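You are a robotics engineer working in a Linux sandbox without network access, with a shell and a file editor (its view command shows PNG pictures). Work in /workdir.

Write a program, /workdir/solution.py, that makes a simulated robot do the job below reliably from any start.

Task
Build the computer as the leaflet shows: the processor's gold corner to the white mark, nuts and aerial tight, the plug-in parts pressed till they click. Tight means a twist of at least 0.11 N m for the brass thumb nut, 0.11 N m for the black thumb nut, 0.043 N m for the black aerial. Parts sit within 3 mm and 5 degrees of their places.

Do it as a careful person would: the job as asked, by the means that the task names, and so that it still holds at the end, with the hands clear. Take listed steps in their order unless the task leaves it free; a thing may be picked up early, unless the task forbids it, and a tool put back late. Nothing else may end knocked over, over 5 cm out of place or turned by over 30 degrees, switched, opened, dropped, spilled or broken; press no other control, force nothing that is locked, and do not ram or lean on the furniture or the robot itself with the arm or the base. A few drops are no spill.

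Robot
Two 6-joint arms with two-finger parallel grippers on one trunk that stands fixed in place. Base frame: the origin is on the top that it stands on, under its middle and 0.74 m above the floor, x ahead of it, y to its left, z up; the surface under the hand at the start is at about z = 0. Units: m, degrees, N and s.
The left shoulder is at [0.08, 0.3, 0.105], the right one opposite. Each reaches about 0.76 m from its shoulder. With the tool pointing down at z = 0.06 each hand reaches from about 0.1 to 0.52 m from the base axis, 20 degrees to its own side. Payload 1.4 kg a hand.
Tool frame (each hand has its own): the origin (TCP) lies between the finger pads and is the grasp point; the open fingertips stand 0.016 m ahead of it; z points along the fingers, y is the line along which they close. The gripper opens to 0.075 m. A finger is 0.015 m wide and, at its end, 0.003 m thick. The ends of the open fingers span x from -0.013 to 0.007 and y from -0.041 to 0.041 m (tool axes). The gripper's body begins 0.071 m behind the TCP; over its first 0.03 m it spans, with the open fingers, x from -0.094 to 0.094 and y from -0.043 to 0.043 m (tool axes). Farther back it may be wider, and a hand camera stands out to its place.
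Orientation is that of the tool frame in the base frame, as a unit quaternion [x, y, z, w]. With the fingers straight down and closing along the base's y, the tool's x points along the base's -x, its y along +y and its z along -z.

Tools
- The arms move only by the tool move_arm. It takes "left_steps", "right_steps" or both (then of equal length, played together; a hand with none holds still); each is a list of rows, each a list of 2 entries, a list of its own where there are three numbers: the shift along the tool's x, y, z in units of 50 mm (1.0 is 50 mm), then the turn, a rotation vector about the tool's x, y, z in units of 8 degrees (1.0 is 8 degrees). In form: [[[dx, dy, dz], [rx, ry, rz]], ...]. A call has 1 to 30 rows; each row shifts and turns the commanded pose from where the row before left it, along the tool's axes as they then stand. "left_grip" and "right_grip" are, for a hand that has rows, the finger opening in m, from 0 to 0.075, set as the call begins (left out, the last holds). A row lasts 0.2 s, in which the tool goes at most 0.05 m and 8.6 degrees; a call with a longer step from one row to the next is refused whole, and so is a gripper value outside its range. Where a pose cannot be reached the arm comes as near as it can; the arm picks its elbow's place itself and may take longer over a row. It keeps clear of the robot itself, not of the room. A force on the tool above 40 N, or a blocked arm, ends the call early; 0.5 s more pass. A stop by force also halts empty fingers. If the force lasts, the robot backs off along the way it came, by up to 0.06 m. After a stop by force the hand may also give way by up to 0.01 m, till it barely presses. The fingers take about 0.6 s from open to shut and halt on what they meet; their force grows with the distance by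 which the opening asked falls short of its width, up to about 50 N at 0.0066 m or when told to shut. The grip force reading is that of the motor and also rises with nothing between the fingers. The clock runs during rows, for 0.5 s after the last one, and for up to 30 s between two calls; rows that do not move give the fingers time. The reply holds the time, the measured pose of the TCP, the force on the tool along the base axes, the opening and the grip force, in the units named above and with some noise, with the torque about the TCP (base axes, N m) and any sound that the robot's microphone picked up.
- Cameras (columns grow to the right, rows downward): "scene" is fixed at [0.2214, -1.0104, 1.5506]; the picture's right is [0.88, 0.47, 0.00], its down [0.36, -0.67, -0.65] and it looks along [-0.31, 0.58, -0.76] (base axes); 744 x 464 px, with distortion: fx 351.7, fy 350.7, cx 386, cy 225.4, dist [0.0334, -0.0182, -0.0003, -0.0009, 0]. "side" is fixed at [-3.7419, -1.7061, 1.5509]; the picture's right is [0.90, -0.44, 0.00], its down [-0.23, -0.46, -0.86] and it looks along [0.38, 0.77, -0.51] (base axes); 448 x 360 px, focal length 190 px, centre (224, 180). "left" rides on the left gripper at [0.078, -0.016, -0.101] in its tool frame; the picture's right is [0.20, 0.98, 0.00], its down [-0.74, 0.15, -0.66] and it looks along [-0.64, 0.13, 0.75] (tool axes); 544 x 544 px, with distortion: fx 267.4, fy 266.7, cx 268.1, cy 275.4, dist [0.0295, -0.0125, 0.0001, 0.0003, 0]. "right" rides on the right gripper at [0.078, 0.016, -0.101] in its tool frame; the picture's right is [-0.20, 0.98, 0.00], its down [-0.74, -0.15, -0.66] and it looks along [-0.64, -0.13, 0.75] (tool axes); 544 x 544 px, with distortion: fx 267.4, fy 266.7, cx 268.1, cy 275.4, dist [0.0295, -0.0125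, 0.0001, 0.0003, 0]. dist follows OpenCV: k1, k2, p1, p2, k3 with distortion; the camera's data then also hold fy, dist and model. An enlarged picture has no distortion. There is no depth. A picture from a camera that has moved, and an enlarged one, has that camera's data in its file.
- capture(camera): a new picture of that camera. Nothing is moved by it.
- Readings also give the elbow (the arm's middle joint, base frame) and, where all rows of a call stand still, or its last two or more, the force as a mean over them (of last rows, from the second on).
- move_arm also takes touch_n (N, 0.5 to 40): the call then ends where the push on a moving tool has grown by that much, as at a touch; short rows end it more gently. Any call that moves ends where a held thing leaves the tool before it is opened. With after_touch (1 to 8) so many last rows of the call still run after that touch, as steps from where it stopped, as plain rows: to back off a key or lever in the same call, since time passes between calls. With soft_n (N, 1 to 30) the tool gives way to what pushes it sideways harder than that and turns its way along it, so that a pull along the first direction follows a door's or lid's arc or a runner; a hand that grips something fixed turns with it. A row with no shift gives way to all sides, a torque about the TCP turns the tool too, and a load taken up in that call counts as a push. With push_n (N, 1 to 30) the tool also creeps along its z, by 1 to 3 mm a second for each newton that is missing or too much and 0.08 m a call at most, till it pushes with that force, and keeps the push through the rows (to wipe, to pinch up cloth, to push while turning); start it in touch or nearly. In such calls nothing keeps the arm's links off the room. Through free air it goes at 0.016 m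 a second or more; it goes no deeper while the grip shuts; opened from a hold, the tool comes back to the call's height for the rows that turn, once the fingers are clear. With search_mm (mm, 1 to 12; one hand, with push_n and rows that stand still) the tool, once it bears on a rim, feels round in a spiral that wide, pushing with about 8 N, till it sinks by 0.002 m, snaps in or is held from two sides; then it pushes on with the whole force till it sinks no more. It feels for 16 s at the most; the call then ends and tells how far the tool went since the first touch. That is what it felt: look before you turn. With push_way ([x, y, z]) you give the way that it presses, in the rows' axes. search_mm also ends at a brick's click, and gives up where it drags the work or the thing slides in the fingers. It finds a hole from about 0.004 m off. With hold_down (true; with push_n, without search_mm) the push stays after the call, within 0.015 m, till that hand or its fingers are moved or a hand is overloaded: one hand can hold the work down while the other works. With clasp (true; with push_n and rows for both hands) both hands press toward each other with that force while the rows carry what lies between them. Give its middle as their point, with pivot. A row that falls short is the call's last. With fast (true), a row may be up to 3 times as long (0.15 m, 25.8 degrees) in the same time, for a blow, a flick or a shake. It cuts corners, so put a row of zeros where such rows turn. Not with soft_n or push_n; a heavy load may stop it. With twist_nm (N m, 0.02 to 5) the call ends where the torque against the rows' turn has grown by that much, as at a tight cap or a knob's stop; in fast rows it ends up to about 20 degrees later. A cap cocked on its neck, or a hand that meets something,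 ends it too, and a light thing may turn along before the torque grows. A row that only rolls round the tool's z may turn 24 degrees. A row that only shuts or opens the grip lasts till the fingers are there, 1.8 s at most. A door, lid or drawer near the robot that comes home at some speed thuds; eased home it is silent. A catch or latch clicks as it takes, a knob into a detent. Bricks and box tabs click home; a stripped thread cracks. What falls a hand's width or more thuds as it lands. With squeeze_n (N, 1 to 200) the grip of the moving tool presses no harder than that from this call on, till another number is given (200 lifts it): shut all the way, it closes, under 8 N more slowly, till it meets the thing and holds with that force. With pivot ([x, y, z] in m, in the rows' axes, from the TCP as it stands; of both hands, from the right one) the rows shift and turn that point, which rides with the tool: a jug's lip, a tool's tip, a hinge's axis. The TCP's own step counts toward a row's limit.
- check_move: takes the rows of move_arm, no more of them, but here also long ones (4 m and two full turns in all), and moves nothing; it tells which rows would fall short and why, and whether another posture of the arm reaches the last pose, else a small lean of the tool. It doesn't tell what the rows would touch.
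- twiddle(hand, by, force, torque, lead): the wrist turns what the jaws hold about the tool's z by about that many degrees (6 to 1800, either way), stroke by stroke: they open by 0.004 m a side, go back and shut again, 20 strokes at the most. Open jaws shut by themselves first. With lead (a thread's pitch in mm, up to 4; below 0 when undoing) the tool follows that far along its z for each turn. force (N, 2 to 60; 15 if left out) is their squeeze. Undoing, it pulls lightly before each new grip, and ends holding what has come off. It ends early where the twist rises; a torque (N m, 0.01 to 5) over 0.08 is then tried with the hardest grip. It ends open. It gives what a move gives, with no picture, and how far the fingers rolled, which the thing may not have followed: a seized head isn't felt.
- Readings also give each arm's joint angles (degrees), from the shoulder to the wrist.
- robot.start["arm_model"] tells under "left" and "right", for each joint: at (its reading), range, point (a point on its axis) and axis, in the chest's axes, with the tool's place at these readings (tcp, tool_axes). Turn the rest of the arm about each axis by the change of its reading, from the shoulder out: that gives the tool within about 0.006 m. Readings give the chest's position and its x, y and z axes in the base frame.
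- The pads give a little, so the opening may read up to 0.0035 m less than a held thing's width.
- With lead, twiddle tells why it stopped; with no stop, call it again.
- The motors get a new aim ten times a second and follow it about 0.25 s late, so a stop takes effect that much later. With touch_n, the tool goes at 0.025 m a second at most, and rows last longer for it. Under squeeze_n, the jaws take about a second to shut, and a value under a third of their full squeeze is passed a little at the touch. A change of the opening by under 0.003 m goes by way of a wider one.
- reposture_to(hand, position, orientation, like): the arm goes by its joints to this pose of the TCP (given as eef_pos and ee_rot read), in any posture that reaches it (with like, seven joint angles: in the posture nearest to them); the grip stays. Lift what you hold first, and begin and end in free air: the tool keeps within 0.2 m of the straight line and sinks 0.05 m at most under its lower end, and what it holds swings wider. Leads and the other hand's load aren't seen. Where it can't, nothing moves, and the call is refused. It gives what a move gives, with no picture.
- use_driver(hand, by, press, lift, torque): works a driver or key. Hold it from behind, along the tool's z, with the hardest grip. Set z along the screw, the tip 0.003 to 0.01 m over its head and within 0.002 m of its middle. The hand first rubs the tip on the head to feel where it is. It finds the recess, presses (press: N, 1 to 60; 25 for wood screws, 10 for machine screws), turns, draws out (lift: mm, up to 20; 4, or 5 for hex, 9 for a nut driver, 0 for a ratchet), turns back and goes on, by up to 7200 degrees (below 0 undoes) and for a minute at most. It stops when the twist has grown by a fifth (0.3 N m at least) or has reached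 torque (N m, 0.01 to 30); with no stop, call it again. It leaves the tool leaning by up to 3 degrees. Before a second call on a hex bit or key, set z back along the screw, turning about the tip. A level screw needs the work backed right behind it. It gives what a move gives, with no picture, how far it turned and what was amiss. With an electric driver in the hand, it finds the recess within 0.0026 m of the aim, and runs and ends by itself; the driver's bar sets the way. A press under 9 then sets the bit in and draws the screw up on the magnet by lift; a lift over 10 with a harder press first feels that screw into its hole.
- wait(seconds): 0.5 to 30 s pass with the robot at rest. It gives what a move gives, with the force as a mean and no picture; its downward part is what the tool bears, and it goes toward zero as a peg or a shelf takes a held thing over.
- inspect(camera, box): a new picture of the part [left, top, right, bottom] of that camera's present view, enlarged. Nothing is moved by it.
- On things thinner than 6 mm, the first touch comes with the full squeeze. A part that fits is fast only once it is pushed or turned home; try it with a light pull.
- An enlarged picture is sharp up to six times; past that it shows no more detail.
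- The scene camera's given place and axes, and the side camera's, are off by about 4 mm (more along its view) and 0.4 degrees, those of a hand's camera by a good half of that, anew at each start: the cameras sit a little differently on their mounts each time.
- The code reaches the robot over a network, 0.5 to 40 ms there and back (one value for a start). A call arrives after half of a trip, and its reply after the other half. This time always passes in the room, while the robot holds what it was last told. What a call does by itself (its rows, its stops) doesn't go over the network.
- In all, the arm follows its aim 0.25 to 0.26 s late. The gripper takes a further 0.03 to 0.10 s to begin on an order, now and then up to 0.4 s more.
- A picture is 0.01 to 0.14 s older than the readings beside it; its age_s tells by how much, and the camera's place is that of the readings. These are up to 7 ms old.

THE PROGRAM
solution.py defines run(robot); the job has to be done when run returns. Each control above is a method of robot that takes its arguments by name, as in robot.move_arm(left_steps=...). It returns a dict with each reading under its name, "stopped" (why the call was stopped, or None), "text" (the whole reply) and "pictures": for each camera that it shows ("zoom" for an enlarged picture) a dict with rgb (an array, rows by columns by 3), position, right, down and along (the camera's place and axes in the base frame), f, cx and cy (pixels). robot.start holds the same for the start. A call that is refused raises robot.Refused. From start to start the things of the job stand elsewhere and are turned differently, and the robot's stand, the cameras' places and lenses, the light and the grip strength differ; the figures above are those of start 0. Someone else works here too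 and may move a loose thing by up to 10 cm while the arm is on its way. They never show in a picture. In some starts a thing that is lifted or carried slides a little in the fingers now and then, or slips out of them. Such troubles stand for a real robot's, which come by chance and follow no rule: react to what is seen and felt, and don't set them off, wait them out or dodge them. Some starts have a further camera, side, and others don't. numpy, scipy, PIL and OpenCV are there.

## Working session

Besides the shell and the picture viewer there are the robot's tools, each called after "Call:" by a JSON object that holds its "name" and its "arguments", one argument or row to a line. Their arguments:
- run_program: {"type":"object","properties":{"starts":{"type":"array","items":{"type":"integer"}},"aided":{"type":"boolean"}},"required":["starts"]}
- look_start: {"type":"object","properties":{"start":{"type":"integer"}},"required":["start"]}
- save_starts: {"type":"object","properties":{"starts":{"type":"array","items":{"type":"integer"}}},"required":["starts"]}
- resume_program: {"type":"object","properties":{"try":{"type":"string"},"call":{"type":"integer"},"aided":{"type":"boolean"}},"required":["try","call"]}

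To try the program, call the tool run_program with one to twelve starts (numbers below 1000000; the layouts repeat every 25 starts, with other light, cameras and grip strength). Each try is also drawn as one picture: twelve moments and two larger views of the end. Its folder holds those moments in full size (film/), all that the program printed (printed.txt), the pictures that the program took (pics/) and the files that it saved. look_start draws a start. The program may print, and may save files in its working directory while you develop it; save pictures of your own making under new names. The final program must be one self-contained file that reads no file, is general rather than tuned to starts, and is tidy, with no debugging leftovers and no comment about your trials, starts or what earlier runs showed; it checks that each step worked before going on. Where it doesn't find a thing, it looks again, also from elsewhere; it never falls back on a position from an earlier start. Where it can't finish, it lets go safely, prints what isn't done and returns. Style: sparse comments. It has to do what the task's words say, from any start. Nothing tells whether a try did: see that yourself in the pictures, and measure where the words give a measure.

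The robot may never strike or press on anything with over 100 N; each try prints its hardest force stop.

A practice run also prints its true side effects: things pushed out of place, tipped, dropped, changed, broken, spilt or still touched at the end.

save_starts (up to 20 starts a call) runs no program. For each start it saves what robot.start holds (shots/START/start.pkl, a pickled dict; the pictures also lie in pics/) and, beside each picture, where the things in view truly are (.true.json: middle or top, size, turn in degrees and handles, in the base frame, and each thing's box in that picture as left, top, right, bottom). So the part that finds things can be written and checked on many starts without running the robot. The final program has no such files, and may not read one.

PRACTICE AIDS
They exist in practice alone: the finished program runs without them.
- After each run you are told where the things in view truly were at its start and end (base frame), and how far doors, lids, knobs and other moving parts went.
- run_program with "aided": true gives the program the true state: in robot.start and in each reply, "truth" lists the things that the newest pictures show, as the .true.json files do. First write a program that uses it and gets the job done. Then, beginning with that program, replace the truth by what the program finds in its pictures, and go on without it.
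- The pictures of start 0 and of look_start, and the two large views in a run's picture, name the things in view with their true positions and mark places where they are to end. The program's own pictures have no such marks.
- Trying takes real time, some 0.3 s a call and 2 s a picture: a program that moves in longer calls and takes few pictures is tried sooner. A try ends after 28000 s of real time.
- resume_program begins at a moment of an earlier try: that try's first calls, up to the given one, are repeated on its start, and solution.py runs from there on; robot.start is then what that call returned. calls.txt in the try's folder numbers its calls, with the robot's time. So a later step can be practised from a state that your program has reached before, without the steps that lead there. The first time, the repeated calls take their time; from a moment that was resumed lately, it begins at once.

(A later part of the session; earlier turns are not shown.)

Call:
{"name": "run_program", "arguments": {
  "starts": [200,201,202,203,204,205,206,207,208,209,210,211]
}}

```text
start 200: the program ran to its end; ended at 1774 s after 1396 calls; force stops 0; side effects: none; picture: runs/038_start200/film.png
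truly, at the start (base frame, m): main board middle [0.425, 0.275, 0.05], turned -89.0 degrees; processor middle [0.291, 0.465, 0.018], turned -21.0 degrees; heat sink middle [0.16, 0.122, 0.02], turned -23.0 degrees; memory stick middle [0.404, -0.196, 0.025], turned -93.0 degrees; disk drive middle [0.464, -0.304, 0.058], turned -93.0 degrees; memory stick middle [0.402, -0.232, 0.025], turned -93.0 degrees; disk drive middle [0.422, -0.301, 0.058], turned -93.0 degrees; network card middle [0.374, -0.298, 0.039], turned -93.0 degrees; orange boot stick middle [0.336, -0.27, 0.034], turned -93.0 degrees; black aerial middle [0.333, -0.32, 0.058], turned -93.0 degrees; board rest middle [0.425, 0.275, 0.011], turned -89.0 degrees; parts stand middle [0.4, -0.262, 0.013], turned -93.0 degrees; pink block middle [0.291, 0.465, 0.008], turned -111.0 degrees; computer frame middle [0.35, 0.0, 0.016], turned -90.0 degrees; masking tape middle [0.66, 0.5, 0.013], turned -90.0 degrees; parts bin middle [0.645, -0.53, 0.063], turned -93.0 degrees
truly, at the end (base frame, m): main board middle [0.35, 0.055, 0.046], turned -90.0 degrees; heat sink middle [0.351, 0.084, 0.048], turned 89.0 degrees; power supply middle [0.392, -0.098, 0.032], turned -90.0 degrees; brass thumb nut middle [0.273, 0.132, 0.027], turned -62.0 degrees; black thumb nut middle [0.307, 0.083, 0.068], turned 146.0 degrees; disk drive middle [0.27, -0.098, 0.059], turned -90.0 degrees; brass thumb nut middle [0.427, -0.022, 0.027], turned 30.0 degrees; black thumb nut middle [0.393, 0.083, 0.068], turned 177.0 degrees; disk drive middle [0.308, -0.098, 0.059], turned -90.0 degrees; cooling fan middle [0.351, 0.084, 0.069], turned 180.0 degrees; network card middle [0.268, 0.062, 0.051], turned -90.0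 degrees; orange boot stick middle [0.422, 0.086, 0.069], turned -89.0 degrees; black aerial middle [0.422, 0.054, 0.098], turned -40.0 degrees; parts stand middle [0.4, -0.262, 0.013], turned -93.0 degrees; board rest middle [0.425, 0.275, 0.011], turned -89.0 degrees
The computer is built.

start 201: the program ran to its end; ended at 1622 s after 1163 calls; force stops 0; side effects: none; picture: runs/038_start201/film.png
truly, at the start (base frame, m): main board middle [0.415, 0.258, 0.05], turned -88.0 degrees; processor middle [0.356, 0.468, 0.018], turned 26.0 degrees; heat sink middle [0.13, 0.171, 0.02], turned -34.0 degrees; power supply middle [0.16, -0.19, 0.023], turned -22.0 degrees; memory stick middle [0.417, -0.219, 0.025], turned -85.0 degrees; disk drive middle [0.491, -0.317, 0.058], turned -85.0 degrees; black thumb nut middle [0.289, -0.416, 0.008], turned -112.0 degrees; memory stick middle [0.42, -0.255, 0.025], turned -85.0 degrees; disk drive middle [0.45, -0.32, 0.058], turned -85.0 degrees; cooling fan middle [0.231, 0.251, 0.008], turned -92.0 degrees; network card middle [0.402, -0.324, 0.039], turned -85.0 degrees; orange boot stick middle [0.36, -0.302, 0.034], turned -85.0 degrees; black aerial middle [0.364, -0.352, 0.058], turned -85.0 degrees; board rest middle [0.415, 0.258, 0.011], turned -88.0 degrees; parts stand middle [0.422, -0.285, 0.013], turned -85.0 degrees; pink block middle [0.356, 0.468, 0.008], turned -64.0 degrees
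truly, at the end (base frame, m): main board middle [0.35, 0.055, 0.046], turned -90.0 degrees; heat sink middle [0.351, 0.084, 0.048], turned 90.0 degrees; power supply middle [0.391, -0.098, 0.032], turned -90.0 degrees; brass thumb nut middle [0.273, 0.132, 0.027], turned -33.0 degrees; black thumb nut middle [0.307, 0.083, 0.068], turned -138.0 degrees; disk drive middle [0.27, -0.098, 0.059], turned -90.0 degrees; brass thumb nut middle [0.427, -0.022, 0.027], turned -173.0 degrees; black thumb nut middle [0.393, 0.083, 0.068], turned -164.0 degrees; disk drive middle [0.308, -0.098, 0.059], turned -89.0 degrees; cooling fan middle [0.351, 0.084, 0.069], turned 1.0 degrees; orange boot stick middle [0.422, 0.086, 0.069], turned -89.0 degrees; black aerial middle [0.422, 0.054, 0.098], turned -40.0 degrees; pink block middle [0.356, 0.468, 0.008], turned -64.0 degrees; parts stand middle [0.421, -0.285, 0.013], turned -85.0 degrees; board rest middle [0.415, 0.258, 0.011], turned -88.0 degrees
The computer is built.

start 202: the program ran to its end; ended at 1778 s after 1209 calls; force stops 0; side effects: none; picture: runs/038_start202/film.png
truly, at the start (base frame, m): main board middle [0.393, 0.286, 0.05], turned -93.0 degrees; processor middle [0.443, 0.437, 0.018], turned 5.0 degrees; power supply middle [0.178, -0.188, 0.023], turned -5.0 degrees; black thumb nut middle [0.275, -0.351, 0.008], turned -74.0 degrees; memory stick middle [0.418, -0.238, 0.025], turned -94.0 degrees; disk drive middle [0.478, -0.346, 0.058], turned -94.0 degrees; brass thumb nut middle [0.325, -0.46, 0.008], turned -90.0 degrees; black thumb nut middle [0.373, -0.434, 0.008], turned -84.0 degrees; memory stick middle [0.416, -0.274, 0.025], turned -94.0 degrees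; disk drive middle [0.436, -0.343, 0.058], turned -94.0 degrees; cooling fan middle [0.203, 0.39, 0.008], turned -98.0 degrees; network card middle [0.388, -0.339, 0.039], turned -94.0 degrees; orange boot stick middle [0.35, -0.311, 0.034], turned -94.0 degrees; black aerial middle [0.347, -0.361, 0.058], turned -94.0 degrees; board rest middle [0.393, 0.286, 0.011], turned -93.0 degrees; parts stand middle [0.414, -0.303, 0.013], turned -94.0 degrees
truly, at the end (base frame, m): main board middle [0.349, 0.054, 0.046], turned -90.0 degrees; heat sink middle [0.35, 0.083, 0.048], turned -90.0 degrees; power supply middle [0.392, -0.099, 0.032], turned -90.0 degrees; brass thumb nut middle [0.427, -0.022, 0.027], turned -129.0 degrees; black thumb nut middle [0.306, 0.082, 0.068], turned 11.0 degrees; disk drive middle [0.27, -0.098, 0.059], turned -90.0 degrees; brass thumb nut middle [0.273, 0.132, 0.027], turned -81.0 degrees; black thumb nut middle [0.392, 0.082, 0.068], turned -156.0 degrees; memory stick middle [0.353, -0.001, 0.037], turned -90.0 degrees; disk drive middle [0.308, -0.098, 0.059], turned -90.0 degrees; cooling fan middle [0.35, 0.083, 0.069], turned -90.0 degrees; network card middle [0.266, 0.061, 0.051], turned -90.0 degrees; orange boot stick middle [0.421, 0.084, 0.07], turned -90.0 degrees; black aerial middle [0.421, 0.052, 0.098], turned 19.0 degrees; board rest middle [0.393, 0.286, 0.011], turned -93.0 degrees; pink block middle [0.443, 0.437, 0.008], turned -85.0 degrees
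Trying again, as the main board slipped out of the fingers.
The computer is built.

start 203: the program ran to its end; ended at 1654 s after 1202 calls; force stops 0; side effects: none; picture: runs/038_start203/film.png
truly, at the start (base frame, m): main board middle [0.428, 0.267, 0.05], turned -85.0 degrees; processor middle [0.385, 0.468, 0.018], turned -3.0 degrees; heat sink middle [0.142, 0.14, 0.02], turned -19.0 degrees; power supply middle [0.243, -0.234, 0.023], turned 8.0 degrees; memory stick middle [0.409, -0.223, 0.025], turned -83.0 degrees; disk drive middle [0.488, -0.318, 0.058], turned -83.0 degrees; black thumb nut middle [0.288, -0.437, 0.008], turned -74.0 degrees; memory stick middle [0.414, -0.259, 0.025], turned -83.0 degrees; disk drive middle [0.446, -0.323, 0.058], turned -83.0 degrees; cooling fan middle [0.305, 0.411, 0.008], turned -74.0 degrees; network card middle [0.399, -0.328, 0.039], turned -83.0 degrees; orange boot stick middle [0.356, -0.309, 0.034], turned -83.0 degrees; black aerial middle [0.362, -0.358, 0.058], turned -83.0 degrees; parts stand middle [0.418, -0.288, 0.013], turned -83.0 degrees; pink block middle [0.385, 0.468, 0.008], turned -93.0 degrees; computer frame middle [0.35, 0.0, 0.016], turned -90.0 degrees
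truly, at the end (base frame, m): main board middle [0.349, 0.055, 0.046], turned -90.0 degrees; heat sink middle [0.35, 0.084, 0.048], turned 90.0 degrees; power supply middle [0.391, -0.098, 0.032], turned -90.0 degrees; brass thumb nut middle [0.427, -0.022, 0.027], turned 135.0 degrees; black thumb nut middle [0.306, 0.083, 0.068], turned -57.0 degrees; memory stick middle [0.353, 0.025, 0.037], turned -90.0 degrees; disk drive middle [0.27, -0.098, 0.059], turned -89.0 degrees; brass thumb nut middle [0.272, 0.132, 0.027], turned 74.0 degrees; black thumb nut middle [0.392, 0.084, 0.068], turned -127.0 degrees; disk drive middle [0.308, -0.098, 0.059], turned -89.0 degrees; cooling fan middle [0.35, 0.084, 0.069], turned -90.0 degrees; orange boot stick middle [0.421, 0.086, 0.069], turned -90.0 degrees; black aerial middle [0.421, 0.054, 0.098], turned 34.0 degrees; pink block middle [0.385, 0.468, 0.008], turned -93.0 degrees; parts stand middle [0.417, -0.289, 0.013], turned -83.0 degrees; board rest middle [0.428, 0.267, 0.011], turned -85.0 degrees
The computer is built.

start 204: the program ran to its end; ended at 1656 s after 1201 calls; force stops 0; side effects: none; picture: runs/038_start204/film.png
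truly, at the start (base frame, m): main board middle [0.393, 0.271, 0.05], turned -90.0 degrees; processor middle [0.36, 0.431, 0.018], turned 35.0 degrees; heat sink middle [0.197, 0.247, 0.02], turned 28.0 degrees; power supply middle [0.159, -0.134, 0.023], turned -29.0 degrees; black thumb nut middle [0.291, -0.352, 0.008], turned -86.0 degrees; memory stick middle [0.422, -0.216, 0.025], turned -93.0 degrees; disk drive middle [0.483, -0.323, 0.058], turned -93.0 degrees; black thumb nut middle [0.387, -0.445, 0.008], turned -111.0 degrees; memory stick middle [0.42, -0.252, 0.025], turned -93.0 degrees; disk drive middle [0.441, -0.321, 0.058], turned -93.0 degrees; cooling fan middle [0.228, 0.379, 0.008], turned -84.0 degrees; network card middle [0.393, -0.317, 0.039], turned -93.0 degrees; orange boot stick middle [0.354, -0.29, 0.034], turned -93.0 degrees; black aerial middle [0.352, -0.34, 0.058], turned -93.0 degrees; board rest middle [0.393, 0.271, 0.011], turned -90.0 degrees; parts stand middle [0.419, -0.282, 0.013], turned -93.0 degrees
truly, at the end (base frame, m): main board middle [0.35, 0.054, 0.046], turned -90.0 degrees; heat sink middle [0.351, 0.083, 0.048], turned 89.0 degrees; power supply middle [0.391, -0.098, 0.032], turned -90.0 degrees; brass thumb nut middle [0.427, -0.022, 0.027], turned -145.0 degrees; black thumb nut middle [0.307, 0.082, 0.068], turned -35.0 degrees; disk drive middle [0.27, -0.098, 0.059], turned -90.0 degrees; brass thumb nut middle [0.273, 0.132, 0.027], turned 62.0 degrees; black thumb nut middle [0.393, 0.082, 0.068], turned -109.0 degrees; memory stick middle [0.354, -0.001, 0.037], turned -90.0 degrees; disk drive middle [0.308, -0.098, 0.059], turned -90.0 degrees; cooling fan middle [0.351, 0.083, 0.069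], turned 180.0 degrees; network card middle [0.268, 0.061, 0.051], turned -90.0 degrees; orange boot stick middle [0.422, 0.084, 0.069], turned -89.0 degrees; black aerial middle [0.422, 0.052, 0.098], turned -55.0 degrees; pink block middle [0.36, 0.431, 0.008], turned -55.0 degrees; board rest middle [0.393, 0.271, 0.011], turned -90.0 degrees
The computer is built.

start 205: the program ran to its end; ended at 1610 s after 1115 calls; force stops 0; side effects: none; picture: runs/038_start205/film.png
truly, at the start (base frame, m): main board middle [0.437, 0.279, 0.05], turned -88.0 degrees; processor middle [0.305, 0.458, 0.018], turned 0.0 degrees; heat sink middle [0.139, 0.171, 0.02], turned 2.0 degrees; power supply middle [0.158, -0.193, 0.023], turned 35.0 degrees; memory stick middle [0.395, -0.214, 0.025], turned -78.0 degrees; disk drive middle [0.481, -0.302, 0.058], turned -78.0 degrees; black thumb nut middle [0.292, -0.443, 0.008], turned -82.0 degrees; memory stick middle [0.402, -0.249, 0.025], turned -78.0 degrees; disk drive middle [0.44, -0.311, 0.058], turned -78.0 degrees; cooling fan middle [0.255, 0.347, 0.008], turned -65.0 degrees; network card middle [0.393, -0.319, 0.039], turned -78.0 degrees; orange boot stick middle [0.348, -0.303, 0.034], turned -78.0 degrees; black aerial middle [0.359, -0.352, 0.058], turned -78.0 degrees; parts stand middle [0.409, -0.278, 0.013], turned -78.0 degrees; pink block middle [0.305, 0.458, 0.008], turned -90.0 degrees; computer frame middle [0.35, 0.0, 0.016], turned -90.0 degrees
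truly, at the end (base frame, m): main board middle [0.35, 0.056, 0.046], turned -90.0 degrees; heat sink middle [0.351, 0.084, 0.048], turned 89.0 degrees; power supply middle [0.392, -0.098, 0.032], turned -90.0 degrees; brass thumb nut middle [0.427, -0.022, 0.027], turned 65.0 degrees; black thumb nut middle [0.307, 0.084, 0.068], turned -9.0 degrees; memory stick middle [0.354, 0.026, 0.037], turned -90.0 degrees; brass thumb nut middle [0.273, 0.132, 0.027], turned -26.0 degrees; black thumb nut middle [0.393, 0.084, 0.068], turned -153.0 degrees; memory stick middle [0.354, 0.001, 0.037], turned -90.0 degrees; disk drive middle [0.308, -0.098, 0.059], turned -90.0 degrees; cooling fan middle [0.351, 0.084, 0.069], turned 0.0 degrees; network card middle [0.268, 0.062, 0.051], turned -90.0 degrees; orange boot stick middle [0.421, 0.086, 0.07], turned -89.0 degrees; black aerial middle [0.422, 0.054, 0.098], turned -26.0 degrees; pink block middle [0.305, 0.458, 0.008], turned -90.0 degrees; parts stand middle [0.406, -0.279, 0.013], turned -78.0 degrees
The computer is built.

start 206: the program ran to its end; ended at 1830 s after 1256 calls; force stops 0; side effects: none; picture: runs/038_start206/film.png
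truly, at the start (base frame, m): main board middle [0.403, 0.266, 0.05], turned -95.0 degrees; processor middle [0.451, 0.421, 0.018], turned -32.0 degrees; heat sink middle [0.201, 0.226, 0.02], turned 22.0 degrees; power supply middle [0.154, -0.232, 0.023], turned -9.0 degrees; memory stick middle [0.409, -0.212, 0.025], turned -85.0 degrees; disk drive middle [0.484, -0.309, 0.058], turned -85.0 degrees; memory stick middle [0.412, -0.248, 0.025], turned -85.0 degrees; disk drive middle [0.443, -0.313, 0.058], turned -85.0 degrees; cooling fan middle [0.182, 0.363, 0.008], turned -99.0 degrees; network card middle [0.395, -0.317, 0.039], turned -85.0 degrees; orange boot stick middle [0.353, -0.296, 0.034], turned -85.0 degrees; black aerial middle [0.357, -0.345, 0.058], turned -85.0 degrees; board rest middle [0.403, 0.266, 0.011], turned -95.0 degrees; parts stand middle [0.415, -0.278, 0.013], turned -85.0 degrees; pink block middle [0.451, 0.421, 0.008], turned -122.0 degrees; leaflet middle [0.648, 0.104, 0.133], turned -94.0 degrees
truly, at the end (base frame, m): main board middle [0.349, 0.056, 0.046], turned -90.0 degrees; heat sink middle [0.35, 0.084, 0.048], turned 90.0 degrees; power supply middle [0.392, -0.097, 0.032], turned -90.0 degrees; brass thumb nut middle [0.273, 0.132, 0.027], turned -132.0 degrees; black thumb nut middle [0.306, 0.083, 0.068], turned -172.0 degrees; disk drive middle [0.27, -0.098, 0.059], turned -90.0 degrees; brass thumb nut middle [0.427, -0.022, 0.027], turned -112.0 degrees; black thumb nut middle [0.392, 0.084, 0.068], turned -166.0 degrees; disk drive middle [0.308, -0.098, 0.059], turned -90.0 degrees; cooling fan middle [0.35, 0.084, 0.069], turned 180.0 degrees; network card middle [0.266, 0.062, 0.051], turned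 -90.0 degrees; orange boot stick middle [0.421, 0.086, 0.069], turned -90.0 degrees; black aerial middle [0.421, 0.054, 0.098], turned -11.0 degrees; pink block middle [0.452, 0.421, 0.008], turned -122.0 degrees; board rest middle [0.403, 0.266, 0.011], turned -95.0 degrees; parts stand middle [0.413, -0.278, 0.013], turned -85.0 degrees
Trying again, as the processor slipped out of the fingers.
Trying again, as the power supply slipped out of the fingers.
The computer is built.

start 207: the program ran to its end; ended at 708 s after 403 calls; force stops 0; side effects: none; picture: runs/038_start207/film.png
truly, at the start (base frame, m): main board middle [0.397, 0.277, 0.05], turned -88.0 degrees; processor middle [0.429, 0.43, 0.018], turned 9.0 degrees; heat sink middle [0.187, 0.233, 0.02], turned 30.0 degrees; power supply middle [0.232, -0.231, 0.023], turned 6.0 degrees; memory stick middle [0.398, -0.232, 0.025], turned -73.0 degrees; disk drive middle [0.492, -0.311, 0.058], turned -73.0 degrees; black thumb nut middle [0.279, -0.398, 0.008], turned -110.0 degrees; memory stick middle [0.409, -0.266, 0.025], turned -73.0 degrees; disk drive middle [0.452, -0.324, 0.058], turned -73.0 degrees; network card middle [0.406, -0.337, 0.039], turned -73.0 degrees; orange boot stick middle [0.36, -0.325, 0.034], turned -73.0 degrees; black aerial middle [0.375, -0.373, 0.058], turned -73.0 degrees; parts stand middle [0.418, -0.295, 0.013], turned -73.0 degrees; pink block middle [0.429, 0.43, 0.008], turned -81.0 degrees; leaflet middle [0.613, 0.07, 0.133], turned -88.0 degrees; computer frame middle [0.35, 0.0, 0.016], turned -90.0 degrees
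truly, at the end (base frame, m): main board middle [0.35, 0.055, 0.046], turned -90.0 degrees; heat sink middle [0.187, 0.233, 0.02], turned 30.0 degrees; power supply middle [0.232, -0.231, 0.023], turned 6.0 degrees; brass thumb nut middle [0.273, 0.132, 0.027], turned -31.0 degrees; black thumb nut middle [0.194, -0.347, 0.008], turned -97.0 degrees; memory stick middle [0.398, -0.232, 0.025], turned -73.0 degrees; disk drive middle [0.492, -0.311, 0.058], turned -73.0 degrees; brass thumb nut middle [0.264, -0.368, 0.01], turned -150.0 degrees; black thumb nut middle [0.269, -0.386, 0.01], turned -160.0 degrees; memory stick middle [0.409, -0.266, 0.025], turned -73.0 degrees; disk drive middle [0.452, -0.324, 0.058], turned -73.0 degrees; network card middle [0.406, -0.337, 0.039], turned -73.0 degrees; orange boot stick middle [0.36, -0.325, 0.034], turned -73.0 degrees; black aerial middle [0.375, -0.373, 0.058], turned -73.0 degrees; board rest middle [0.397, 0.277, 0.011], turned -88.0 degrees; parts stand middle [0.418, -0.295, 0.013], turned -73.0 degrees
Trying again, as the brass nut slipped out of the fingers.
Trying again, as there is no way to grip the brass nut.
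Trying again, as there is no way to grip the brass nut.
Trying again, as there is no way to grip the brass nut.
Stopped, as there is no way to grip the brass nut. Not done: brass nut B, processor, heat sink, far black nut, near black nut, tightening the far black nut, power supply, fan, first memory stick, second memory stick, first disk, second disk, network card, boot stick, aerial.

start 208: the program ran to its end; ended at 1597 s after 1144 calls; force stops 0; side effects: none; picture: runs/038_start208/film.png
truly, at the start (base frame, m): main board middle [0.426, 0.277, 0.05], turned -88.0 degrees; processor middle [0.312, 0.466, 0.018], turned -25.0 degrees; memory stick middle [0.41, -0.239, 0.025], turned -94.0 degrees; disk drive middle [0.469, -0.348, 0.058], turned -94.0 degrees; black thumb nut middle [0.344, -0.441, 0.008], turned -125.0 degrees; memory stick middle [0.408, -0.275, 0.025], turned -94.0 degrees; disk drive middle [0.427, -0.345, 0.058], turned -94.0 degrees; cooling fan middle [0.203, 0.393, 0.008], turned -69.0 degrees; network card middle [0.38, -0.341, 0.039], turned -94.0 degrees; orange boot stick middle [0.341, -0.313, 0.034], turned -94.0 degrees; black aerial middle [0.338, -0.363, 0.058], turned -94.0 degrees; parts stand middle [0.406, -0.305, 0.013], turned -94.0 degrees; board rest middle [0.426, 0.277, 0.011], turned -88.0 degrees; pink block middle [0.312, 0.466, 0.008], turned -115.0 degrees; computer frame middle [0.35, 0.0, 0.016], turned -90.0 degrees; leaflet middle [0.636, -0.08, 0.133], turned -89.0 degrees
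truly, at the end (base frame, m): main board middle [0.35, 0.055, 0.046], turned -90.0 degrees; heat sink middle [0.351, 0.084, 0.048], turned 90.0 degrees; power supply middle [0.391, -0.097, 0.032], turned -90.0 degrees; brass thumb nut middle [0.427, -0.022, 0.027], turned -162.0 degrees; black thumb nut middle [0.307, 0.083, 0.068], turned -31.0 degrees; disk drive middle [0.27, -0.098, 0.059], turned -90.0 degrees; brass thumb nut middle [0.272, 0.132, 0.027], turned 50.0 degrees; black thumb nut middle [0.393, 0.083, 0.068], turned -180.0 degrees; disk drive middle [0.308, -0.098, 0.059], turned -90.0 degrees; cooling fan middle [0.351, 0.084, 0.069], turned 0.0 degrees; orange boot stick middle [0.422, 0.085, 0.069], turned -89.0 degrees; black aerial middle [0.422, 0.053, 0.098], turned -56.0 degrees; pink block middle [0.312, 0.466, 0.008], turned -115.0 degrees; parts stand middle [0.405, -0.305, 0.013], turned -94.0 degrees; board rest middle [0.426, 0.277, 0.011], turned -88.0 degrees
Trying again, as something is in the way at the heat sink.
The computer is built.

start 209: the program ran to its end; ended at 1728 s after 1195 calls; force stops 0; side effects: none; picture: runs/038_start209/film.png
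truly, at the start (base frame, m): main board middle [0.401, 0.262, 0.05], turned -81.0 degrees; heat sink middle [0.212, 0.245, 0.02], turned -33.0 degrees; memory stick middle [0.428, -0.226, 0.025], turned -95.0 degrees; disk drive middle [0.485, -0.335, 0.058], turned -95.0 degrees; brass thumb nut middle [0.357, -0.419, 0.008], turned -57.0 degrees; memory stick middle [0.425, -0.262, 0.025], turned -95.0 degrees; disk drive middle [0.443, -0.331, 0.058], turned -95.0 degrees; cooling fan middle [0.245, 0.36, 0.008], turned -83.0 degrees; network card middle [0.396, -0.326, 0.039], turned -95.0 degrees; orange boot stick middle [0.358, -0.298, 0.034], turned -95.0 degrees; black aerial middle [0.353, -0.348, 0.058], turned -95.0 degrees; board rest middle [0.401, 0.262, 0.011], turned -81.0 degrees; parts stand middle [0.422, -0.291, 0.013], turned -95.0 degrees; computer frame middle [0.35, 0.0, 0.016], turned -90.0 degrees; masking tape middle [0.66, 0.5, 0.013], turned -90.0 degrees; parts bin middle [0.645, -0.53, 0.063], turned -93.0 degrees
truly, at the end (base frame, m): main board middle [0.35, 0.055, 0.046], turned -90.0 degrees; heat sink middle [0.351, 0.083, 0.048], turned 90.0 degrees; power supply middle [0.392, -0.098, 0.032], turned -90.0 degrees; brass thumb nut middle [0.427, -0.022, 0.027], turned -50.0 degrees; black thumb nut middle [0.307, 0.083, 0.068], turned -28.0 degrees; disk drive middle [0.27, -0.098, 0.059], turned -90.0 degrees; brass thumb nut middle [0.273, 0.132, 0.027], turned -11.0 degrees; black thumb nut middle [0.393, 0.083, 0.068], turned -167.0 degrees; disk drive middle [0.308, -0.098, 0.059], turned -90.0 degrees; cooling fan middle [0.351, 0.083, 0.069], turned 180.0 degrees; network card middle [0.267, 0.062, 0.051],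 turned -90.0 degrees; orange boot stick middle [0.422, 0.085, 0.069], turned -90.0 degrees; black aerial middle [0.422, 0.053, 0.098], turned -25.0 degrees; parts stand middle [0.421, -0.291, 0.013], turned -95.0 degrees; board rest middle [0.401, 0.262, 0.011], turned -81.0 degrees
The computer is built.

start 210: the program ran to its end; ended at 1682 s after 1180 calls; force stops 0; side effects: none; picture: runs/038_start210/film.png
truly, at the start (base frame, m): main board middle [0.416, 0.265, 0.05], turned -82.0 degrees; processor middle [0.386, 0.453, 0.018], turned 4.0 degrees; heat sink middle [0.168, 0.205, 0.02], turned 35.0 degrees; power supply middle [0.185, -0.174, 0.023], turned 1.0 degrees; memory stick middle [0.411, -0.258, 0.025], turned -93.0 degrees; disk drive middle [0.471, -0.365, 0.058], turned -93.0 degrees; black thumb nut middle [0.28, -0.376, 0.008], turned -100.0 degrees; memory stick middle [0.409, -0.294, 0.025], turned -93.0 degrees; disk drive middle [0.43, -0.363, 0.058], turned -93.0 degrees; cooling fan middle [0.208, 0.383, 0.008], turned -79.0 degrees; network card middle [0.382, -0.36, 0.039], turned -93.0 degrees; orange boot stick middle [0.343, -0.333, 0.034], turned -93.0 degrees; black aerial middle [0.34, -0.383, 0.058], turned -93.0 degrees; board rest middle [0.416, 0.265, 0.011], turned -82.0 degrees; parts stand middle [0.407, -0.324, 0.013], turned -93.0 degrees; pink block middle [0.386, 0.453, 0.008], turned -86.0 degrees
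truly, at the end (base frame, m): main board middle [0.349, 0.055, 0.046], turned -90.0 degrees; heat sink middle [0.349, 0.083, 0.048], turned 89.0 degrees; power supply middle [0.392, -0.099, 0.032], turned -90.0 degrees; brass thumb nut middle [0.272, 0.132, 0.027], turned 6.0 degrees; black thumb nut middle [0.306, 0.083, 0.068], turned -101.0 degrees; memory stick middle [0.353, 0.025, 0.037], turned -90.0 degrees; disk drive middle [0.27, -0.098, 0.059], turned -89.0 degrees; brass thumb nut middle [0.427, -0.022, 0.027], turned -101.0 degrees; black thumb nut middle [0.392, 0.083, 0.068], turned -39.0 degrees; memory stick middle [0.353, 0.0, 0.037], turned -90.0 degrees; disk drive middle [0.308, -0.098, 0.059], turned -90.0 degrees; cooling fan middle [0.349, 0.083, 0.069], turned 180.0 degrees; network card middle [0.267, 0.062, 0.051], turned -90.0 degrees; orange boot stick middle [0.422, 0.084, 0.07], turned -90.0 degrees; black aerial middle [0.421, 0.053, 0.098], turned -40.0 degrees; pink block middle [0.386, 0.453, 0.008], turned -86.0 degrees
The computer is built.

start 211: the program ran to its end; ended at 1764 s after 1205 calls; force stops 0; side effects: none; picture: runs/038_start211/film.png
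truly, at the start (base frame, m): main board middle [0.416, 0.272, 0.05], turned -102.0 degrees; processor middle [0.351, 0.459, 0.018], turned 25.0 degrees; power supply middle [0.268, -0.234, 0.023], turned 19.0 degrees; memory stick middle [0.42, -0.187, 0.025], turned -91.0 degrees; disk drive middle [0.485, -0.292, 0.058], turned -91.0 degrees; memory stick middle [0.42, -0.223, 0.025], turned -91.0 degrees; disk drive middle [0.443, -0.291, 0.058], turned -91.0 degrees; cooling fan middle [0.251, 0.36, 0.008], turned -87.0 degrees; network card middle [0.396, -0.29, 0.039], turned -91.0 degrees; orange boot stick middle [0.356, -0.264, 0.034], turned -91.0 degrees; black aerial middle [0.355, -0.314, 0.058], turned -91.0 degrees; board rest middle [0.416, 0.272, 0.011], turned -102.0 degrees; parts stand middle [0.42, -0.253, 0.013], turned -91.0 degrees; pink block middle [0.351, 0.459, 0.008], turned -65.0 degrees; computer frame middle [0.35, 0.0, 0.016], turned -90.0 degrees; leaflet middle [0.658, -0.079, 0.133], turned -89.0 degrees
truly, at the end (base frame, m): main board middle [0.351, 0.055, 0.046], turned -90.0 degrees; heat sink middle [0.351, 0.084, 0.048], turned -90.0 degrees; power supply middle [0.392, -0.098, 0.032], turned -90.0 degrees; brass thumb nut middle [0.427, -0.022, 0.027], turned -104.0 degrees; black thumb nut middle [0.308, 0.083, 0.068], turned -13.0 degrees; memory stick middle [0.355, 0.025, 0.037], turned -90.0 degrees; disk drive middle [0.27, -0.098, 0.059], turned -90.0 degrees; brass thumb nut middle [0.273, 0.132, 0.027], turned -144.0 degrees; black thumb nut middle [0.394, 0.083, 0.068], turned -148.0 degrees; disk drive middle [0.308, -0.098, 0.059], turned -90.0 degrees; cooling fan middle [0.351, 0.084, 0.069], turned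 -90.0 degrees; network card middle [0.268, 0.062, 0.051], turned -90.0 degrees; orange boot stick middle [0.422, 0.086, 0.07], turned -89.0 degrees; black aerial middle [0.423, 0.053, 0.098], turned -25.0 degrees; board rest middle [0.416, 0.272, 0.011], turned -102.0 degrees; parts stand middle [0.417, -0.253, 0.013], turned -91.0 degrees
The boot stick has clicked in, but looks a little off its place.
The computer is built.
```

View /workdir/runs/038_start207/film.png

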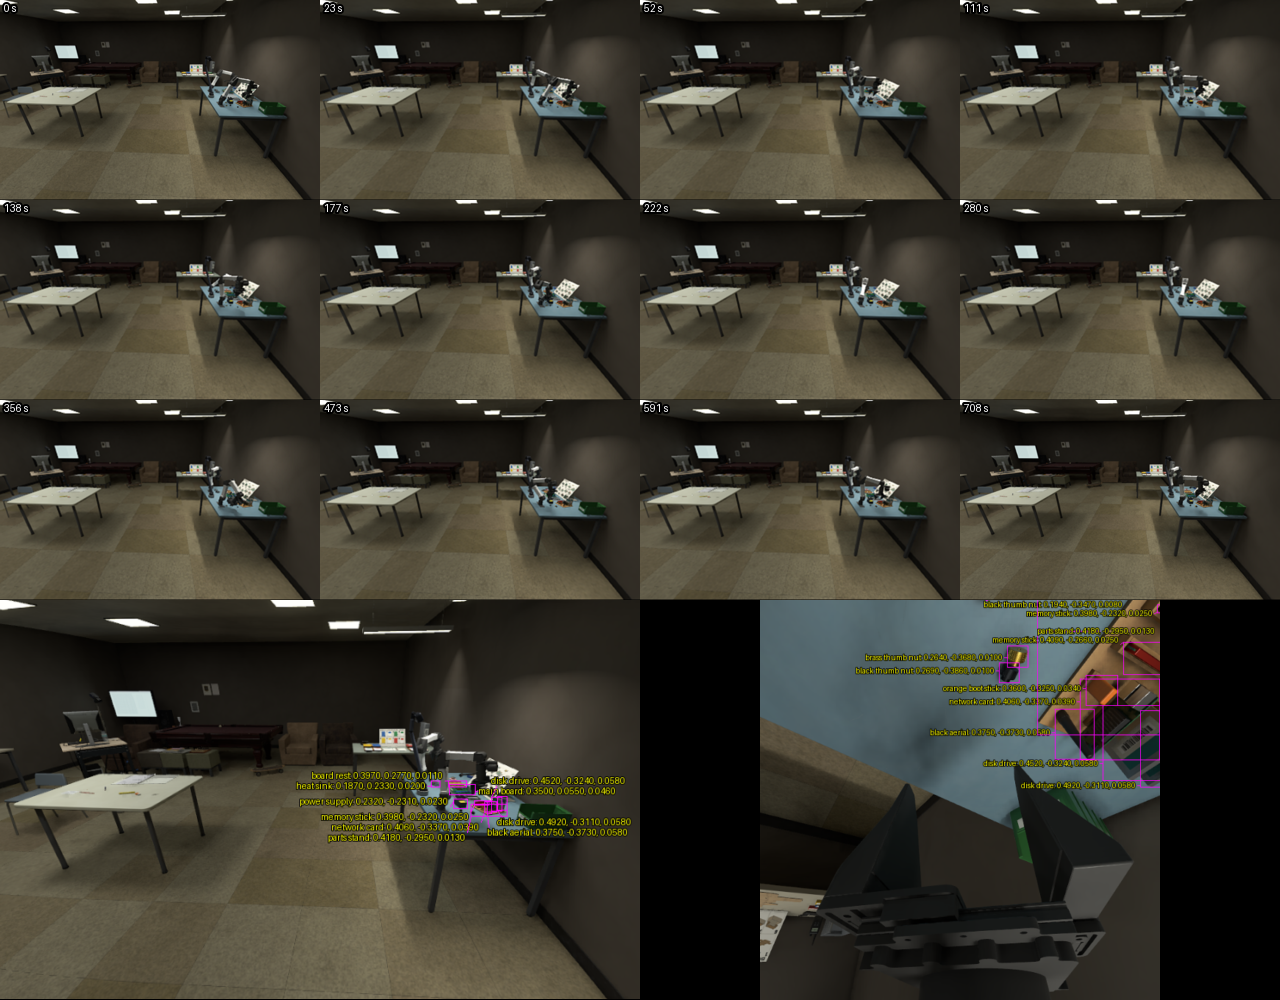

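```bash
cd /workdir; cp solution.py solution_038.py; ls runs/038_start207 runs/038_start207/pics | head -120 | tr '\n' ' '; tail -60 runs/038_start207/calls.txt | cut -c1-120
```

```text
runs/038_start207: calls.txt film film.png pics printed.txt solution.py  runs/038_start207/pics: 000_left.json 000_left.png 000_right.json 000_right.png 000_scene.json 000_scene.png 000_side.json 000_side.png 004_zoom.json 004_zoom.png 008_left.json 008_left.png 011_left.json 011_left.png 015_left.json 015_left.png 018_left.json 018_left.png 022_left.json 022_left.png 025_left.json 025_left.png 029_left.json 029_left.png 032_left.json 032_left.png 036_left.json 036_left.png 039_left.json 039_left.png 046_zoom.json 046_zoom.png 050_right.json 050_right.png 053_right.json 053_right.png 057_right.json 057_right.png 060_right.json 060_right.png 064_right.json 064_right.png 067_right.json 067_right.png 070_right.json 070_right.png 074_right.json 074_right.png 078_right.json 078_right.png 081_right.json 081_right.png 092_zoom.json 092_zoom.png 109_left.json 109_left.png 113_left.json 113_left.png 134_left.json 134_left.png 135_zoom.json 135_zoom.png 160_zoom.json 160_zoom.png 174_right.json 174_right.png 175_zoom.json 175_zoom.png 178_right.json 178_right.png 179_zoom.json 179_zoom.png 242_right.json 242_right.png 243_zoom.json 243_zoom.png 258_zoom.json 258_zoom.png 270_right.json 270_right.png 271_zoom.json 271_zoom.png 289_zoom.json 289_zoom.png 307_right.json 307_right.png 311_right.json 311_right.png 314_right.json 314_right.png 317_right.json 317_right.png 321_zoom.json 321_zoom.png 324_zoom.json 324_zoom.png 327_zoom.json 327_zoom.png 330_zoom.json 330_zoom.png 333_right.json 333_right.png 337_right.json 337_right.png 340_right.json 340_right.png 343_right.json 343_right.png 347_zoom.json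 347_zoom.png 350_zoom.json 344 571.8 s inspect
345 590.6 s move_arm
346 592.2 s move_arm
347 594.3 s move_arm
348 594.8 s check_move
349 600.0 s move_arm
350 600.0 s capture
351 600.1 s check_move
352 603.4 s move_arm
353 603.4 s capture
354 603.5 s check_move
355 605.4 s move_arm
356 605.5 s capture
357 605.5 s check_move
358 608.9 s move_arm
359 608.9 s capture
360 616.7 s check_move
361 622.1 s move_arm
362 622.1 s inspect
363 622.1 s check_move
364 625.5 s move_arm
365 625.5 s inspect
366 625.5 s check_move
367 627.5 s move_arm
368 627.5 s inspect
369 627.6 s check_move
370 630.9 s move_arm
371 630.9 s inspect
372 644.6 s move_arm
373 646.1 s move_arm
374 648.3 s move_arm
375 648.7 s check_move
376 653.9 s move_arm
377 653.9 s capture
378 654.0 s check_move
379 657.3 s move_arm
380 657.3 s capture
381 657.4 s check_move
382 659.4 s move_arm
383 659.4 s capture
384 659.5 s check_move
385 662.8 s move_arm
386 662.8 s capture
387 673.3 s check_move
388 678.7 s move_arm
389 678.7 s inspect
390 678.7 s check_move
391 682.1 s move_arm
392 682.1 s inspect
393 682.2 s check_move
394 684.1 s move_arm
395 684.1 s inspect
396 684.2 s check_move
397 687.5 s move_arm
398 687.5 s inspect
399 701.1 s move_arm
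400 702.6 s move_arm
401 704.8 s move_arm
402 704.8 s check_move
403 707.6 s move_arm
```

```bash
cd /workdir; cat runs/0[23]*/printed.txt | grep -h "Trying again\|Stopped" | sed 's/Not done.*//' | sort | uniq -c | sort -rn | head -50; ls -d runs/0[23]* | wc -l; grep -l "The computer is built" runs/0[23]*/printed.txt | wc -l
```

```text
     20 Trying again, as the main board was let fall.
     14 Trying again, as the processor does not sit right.
     13 Trying again, as the power supply was let fall.
      9 Trying again, as there is no way to grip the brass nut.
      8 Trying again, as the right arm was stopped.
      8 Trying again, as the fingers missed the processor.
      7 Trying again, as the main board slipped out of the fingers.
      6 Trying again, as there is nothing on the stud.
      6 Trying again, as the power supply slipped out of the fingers.
      5 Trying again, as the disk was let fall.
      5 Trying again, as something is in the way at the brass nut.
      4 Trying again, as the left arm was stopped.
      4 Trying again, as the brass nut was let fall.
      3 Trying again, as the right arm cannot reach that far.
      3 Trying again, as the network card was let fall.
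      3 Trying again, as the memory stick was let fall.
      3 Trying again, as the brass nut slipped out of the fingers.
      3 Trying again, as the boot stick was let fall.
      3 Trying again, as the aerial was let fall.
      3 Trying again, as something is in the way at the network card.
      3 Trying again, as something is in the way at the memory stick.
      3 Trying again, as something is in the way at the heat sink.
      3 Stopped, as there is no way to grip the brass nut. 
      3 Stopped, as the fingers missed the processor. 
      2 Trying again, as there is no way to grip the network card.
      2 Trying again, as there is no way to grip the memory stick.
      2 Trying again, as the processor was let fall.
      2 Trying again, as the heat sink was let fall.
      2 Trying again, as the heat sink slipped out of the fingers.
      2 Stopped, as the right arm was stopped. 
      1 Trying again, as there is no way to grip the power supply.
      1 Trying again, as there is no way to grip the disk.
      1 Trying again, as the processor slipped out of the fingers.
      1 Trying again, as the processor does not go in.
      1 Trying again, as the power supply does not sit right.
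      1 Trying again, as the fan was let fall.
      1 Trying again, as the disk does not go in.
      1 Trying again, as the brass nut could not be picked up.
      1 Trying again, as the boot stick could not be picked up.
      1 Trying again, as the black nut was let fall.
      1 Trying again, as the black nut slipped out of the fingers.
      1 Trying again, as the black nut could not be picked up.
      1 Trying again, as something is in the way at the disk.
      1 Trying again, as something is in the way at the boot stick.
      1 Stopped, as there is nothing on the stud. 
      1 Stopped, as there is no way to grip the black nut. 
      1 Stopped, as the right arm cannot reach that far. 
      1 Stopped, as the left arm was stopped. 
      1 Stopped, as the disk does not go in. 
      1 Stopped, as the boot stick could not be picked up. 
153
102
```

```bash
cd /workdir; cat src/g_scene2.py
```

```text
# ---------------------------------------------------------------- choosing grips

X, Y, Z = rot(UP * 90 * DEG), np.eye(3), rot([90 * DEG, 0, 0])
STEEP = -0.55
AWKWARD = 35
SLANTS = [quarter + angle for quarter in range(0, 360, 90) for angle in (0, 15, 30, 42, 48, 60, 75)]


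@dataclasses.dataclass
class Grip:
    tool: np.ndarray  # in the part's frame
    width: float
    opening: float
    spare: bool = False  # only good for moving the part about
    cost: float = 0.0
    aside: float = 0.0  # how far the closing fingers draw the part

    def points(self):
        """Points all over the hand as it shuts."""
        return np.vstack([hand_points(opening * MM) for opening in np.arange(self.opening, self.width, -25)])


@dataclasses.dataclass
class Spot:
    """Where a part is taken or left."""

    place: np.ndarray
    base: Thing = None
    cost: float = 0.0
    period: int = 360  # it may be turned by multiples of this
    final: bool = False


@dataclasses.dataclass
class Move:
    cost: float = np.inf  # of the pick
    grip: Grip = None
    start: np.ndarray = None
    end: Spot = None


@dataclasses.dataclass
class Handling:
    """How a part is gripped and fitted, in millimetres and degrees."""

    width: float
    point: tuple  # between the fingertips, in the part's frame
    yaws: tuple
    leans: tuple
    rise: float  # how far above its seat it first meets the mouth
    room: float = 10.0  # how much wider the fingers open
    lift: float = 20.0  # frees it from where it stood
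    tolerance: float = 1.8
    depth: float = 0.12  # how far its size in the picture may correct its distance from the camera
    beyond: float = 0.0  # how far past its seat it is aimed, as the camera looks
    clicks: bool = False
    turns: float = 0.0  # of its thread
    squeeze: float = 200.0  # N with which it is tightened
    twist: float = 0.0  # N m to which it is tightened
    pinches: tuple = ()  # width, axis and point of each way to take it when it lies badly
    asides: tuple = ()  # how far it may stand off the middle of the fingers, where the robot's own body is in the way
    stowed: tuple = ()  # the shifts along its x and turns about its y with which it fits into the stand

    @property
    def opening(self):
        return min(self.width + self.room, 75)

    @property
    def inside(self):
        return max(self.rise - 3.5, 1.6)

    def grips(self):
        return [Grip(hand_pose(*self.point, yaw, lean), self.width, self.opening) for lean in self.leans for yaw in self.yaws]

    def spare_grips(self, shape):
        """Grips from all sides, none so deep that the fingertips stand out beyond the part."""
        grips = [Grip(at(short) @ hand_pose(*self.point, 0, lean) @ at(y=aside), self.width, self.opening + 2 * abs(aside),
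                      True, 2.5 + short, aside) for aside in self.asides for lean in (-22, -27, -32, -38) for short in (0, 4)]
        for (width, axis, point), yaw, slant in itertools.product(self.pinches, (0, 180), SLANTS):
            tool = at(*point) @ pose(rotation=axis) @ hand_pose(0, 0, 0, yaw, slant)
            tips, way = apply(tool, FINGERTIP), np.abs(tool[:3, 2])
            beyond = np.where(tool[:3, 2] > 0, tips - shape.corners.max(0), shape.corners.min(0) - tips).max(0) + 0.3 * MM
            back = max(*(beyond[way > -STEEP] / way[way > -STEEP]), 0)
            grip = Grip(tool @ pose(-UP * back), width, min(width + 12, 75), True, 2.5)
            if shape.distance(apply(grip.tool, hand_points(grip.opening * MM))) > 1.5 * MM:
                grips.append(grip)
        return grips


def cheapest_way(costs, starts):
    """The spot and grip of each pick and release on the way from one of the first spots to the last."""
    onward = stop = np.r_[np.full(len(costs) - 1, np.inf), 0]
    for _ in range(5):
        held = costs + onward[:, None]
        lying = costs + held.min(0)
        onward = np.minimum(stop, lying.min(1))
    steps, spot = [], onward[:starts].argmin()
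    while onward[spot] < stop[spot]:
        grip = lying[spot].argmin()
        steps += [(spot, grip), (spot := starts + held[starts:, grip].argmin(), grip)]
    return steps


def stances(shape):
    """The ways in which a shape stands on the table, and what their wobble costs."""
    found = []
    for turn, yaw in itertools.product(QUARTER_TURNS, (0, 30, 60)):
        place = shape.grounded(pose(rotation=turn) @ pose(-shape.centre))
        corners = apply(place, shape.corners)
        wobble = corners[:, 2].max() / np.ptp(corners[corners[:, 2] < 1.5 * MM, :2], axis=0).min()
        if wobble < 12 and not any(shape.coincides(at(yaw=yaw) @ place, other.place) for other in found):
            found.append(Spot(at(yaw=yaw) @ place, cost=wobble / 2))
    return found


class Planner(Scene):
    """Finds the easiest way to get a part into the grip in which it is fitted."""

    def __init__(self, robot):
        super().__init__(robot)
        self.balked = []

    def awkwardness(self, arm, part, grip, place, lift):
        """How little room the joints and the hand have with the part at a place, and at some height above it."""
        tool = place @ grip.tool
        if tool[2, 2] > STEEP or abs(tool[2, 1]) > 0.6:
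            return np.inf
        hand = apply(tool, grip.points)
        if (hand[:, 2] + grip.points[:, 2] / 20).min() < min(part.shape.lowest(place), 0):
            return np.inf
        way_in = (apply(tool, hand_points(grip.opening * MM)) + UP * height * MM for height in range(6, 40, 6))
        if grip.spare and min(part.shape.distance(apply(inv(place), points)) for points in way_in) < 0.5 * MM:
            return np.inf
        low = arm.solve(tool)
        high = None if low is None else arm.solve(raised(tool, lift), low)
        if high is None:
            return np.inf
        hand = np.vstack([hand, hand + UP * lift * MM, arm.chain.motor(low)])
        room, own_room = clearance(hand, arm.surroundings(part)), clearance(hand, [self.fixture])
        if room < -2.5:
            return np.inf
        cramped = (30 - own_room) / 8 + max(170 - arm.radius(apply(tool, -0.15 * UP)), 0) / 40
        leaning = 4 * (1 + tool[2, 2]) + 8 * abs(tool[2, 1]) + 10 * ((hand[:, 0] - 0.7 * hand[:, 2]).max() > LEAFLET)
        tight = 6 / (0.1 + min(map(arm.chain.margin, (low, high)))) + 6 / (0.3 + max(room, 0)) - 15 * min(room, 0)
        tried = 25 * sum(np.abs(apply(other - tool, grip.points)).max() < 40 * MM for other in self.balked)
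        return tight + cramped + leaning + tried

    def rests(self, arm, part, handling):
        """Where a part may be put down on its way: on the freest spots of the table, or in the stand."""
        def crowding(centre):
            rings = [np.c_[ring(part.shape.radius + gap * MM, 60), np.full(60, gap / 3 * MM)] for gap in (0, 20, 50, 90)]
            return sum(1 / (1 + max(clearance(centre[:3, 3] + points, arm.surroundings(part)), 0)) / 3 ** k for k, points in enumerate(rings))

        grid = [arm.polar(radius, bearing, 0) for radius in (220, 250, 190, 160) for bearing in sorted(range(-70, 71, 10), key=abs)]
        centres = []
        for centre in sorted((at(*tool[:2, 3] / MM, 0, yaw_of(tool)) for tool in grid), key=crowding):
            if len(centres) < 3 and all(np.linalg.norm((centre - other)[:2, 3]) > 50 * MM for other in centres):
                centres.append(centre)
        poses = stances(part.shape)
        rests = [Spot(centre @ stance.place, None, stance.cost + cost, part.shape.period)
                 for centre in centres for cost in [3 + 50 * crowding(centre)] for stance in poses]
        for shift, angle in handling.stowed:
            turn = at(shift) @ pose(rotation=rot([0, angle * DEG, 0]))
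            rests.append(Spot(self.stand.place @ self.homes[part] @ turn @ pose(-part.shape.foot(turn)), self.stand, 6, part.shape.period))
        return rests

    def peril(self, arm, part, grip, place):
        """The cost of how near the arm comes to the robot's own body, and to other things as it swings clear of that."""
        def passes(spare):
            nearer = at(*unit(arm.chain.points[0, :2] - tool[:2, 3]) * spare) @ tool
            way = arm.approach(nearer)
            return way and arm.allows([*arm.climb(arm.joints, 180), *way])

        tool = place @ grip.tool
        if arm.radius(tool[:3, 3]) < CRAMPED and abs(arm.opening / MM - grip.opening) > 4:
            arm.park()
            arm.grip(grip.opening)
        if not passes(1):
            return np.inf
        swings = arm.radius(tool[:3, 3]) < ROOMY and arm.approach(tool)[:-2]
        room = clearance(arm.swept(swings, grip.points), arm.surroundings(part, self.fixture)) if swings else 30
        return np.inf if room < 5 else max(20 - room, 0) + (0 if passes(10) else 3 if passes(5) else 12)

    def appraise(self, arm, part, grip, spot, lift):
        """Yields ever more exact costs of a grip at a spot, each with the best of the places there that look the same."""
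        twins = [spot.place @ at(yaw=yaw) for yaw in range(0, 360, spot.period)]
        costs = [spot.cost + self.awkwardness(arm, part, grip, twin, lift) for twin in twins]
        place = twins[np.argmin(costs)]
        yield min(costs), place
        yield min(costs) + (0 if spot.final else self.peril(arm, part, grip, place)), place

    def plan(self, arm, part, handling, goal):
        """The first move on the easiest way to the goal; only promising moves are appraised."""
        shape = part.shape
        grips = handling.grips() + handling.spare_grips(shape)
        starts = [Spot(part.place @ at(yaw=yaw)) for yaw in range(0, 360, shape.period)]
        spots = [*starts, *self.rests(arm, part, handling), Spot(goal, period=shape.period, final=True)]
        ways = np.array([start.place[:3, :3] @ grip.tool[:3, 2] for grip in grips for start in starts]) @ part.place[:3, :3]
        steep = np.array([(ways @ spot.place[2, :3]).reshape(len(grips), -1).min(1) < STEEP for spot in spots])
        costs = np.where(steep, np.add.outer([spot.cost for spot in spots], [grip.cost for grip in grips]), np.inf)
        costs[-1, [grip.spare for grip in grips]] = np.inf
        stages, appraisals, places = np.zeros(costs.shape, int), {}, {}
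        while steps := cheapest_way(costs, len(starts)):
            step = min(steps, key=lambda step: stages[step])
            spot, grip = spots[step[0]], grips[step[1]]
            if stages[step] == 2:
                note("choose", part.name, np.array([costs[s] for s in steps]).round(1), tp(grip.tool @ pose(PINCH) @ inv(pose(rotation=DOWN))), (arm.solve(places[step] @ grip.tool) / DEG).round(), *([tp(places[steps[1]])] if len(steps) > 2 else []), int((stages > 0).sum()), int((stages > 1).sum()))
                return Move(costs[step], grip, places[step], dataclasses.replace(spots[steps[1][0]], place=places[steps[1]]))
            lift = handling.rise + 9 if spot.final else handling.lift + 6
            costs[step], places[step] = next(appraisals.setdefault(step, self.appraise(arm, part, grip, spot, lift)))
            stages[step] += 1
        return Move()
```

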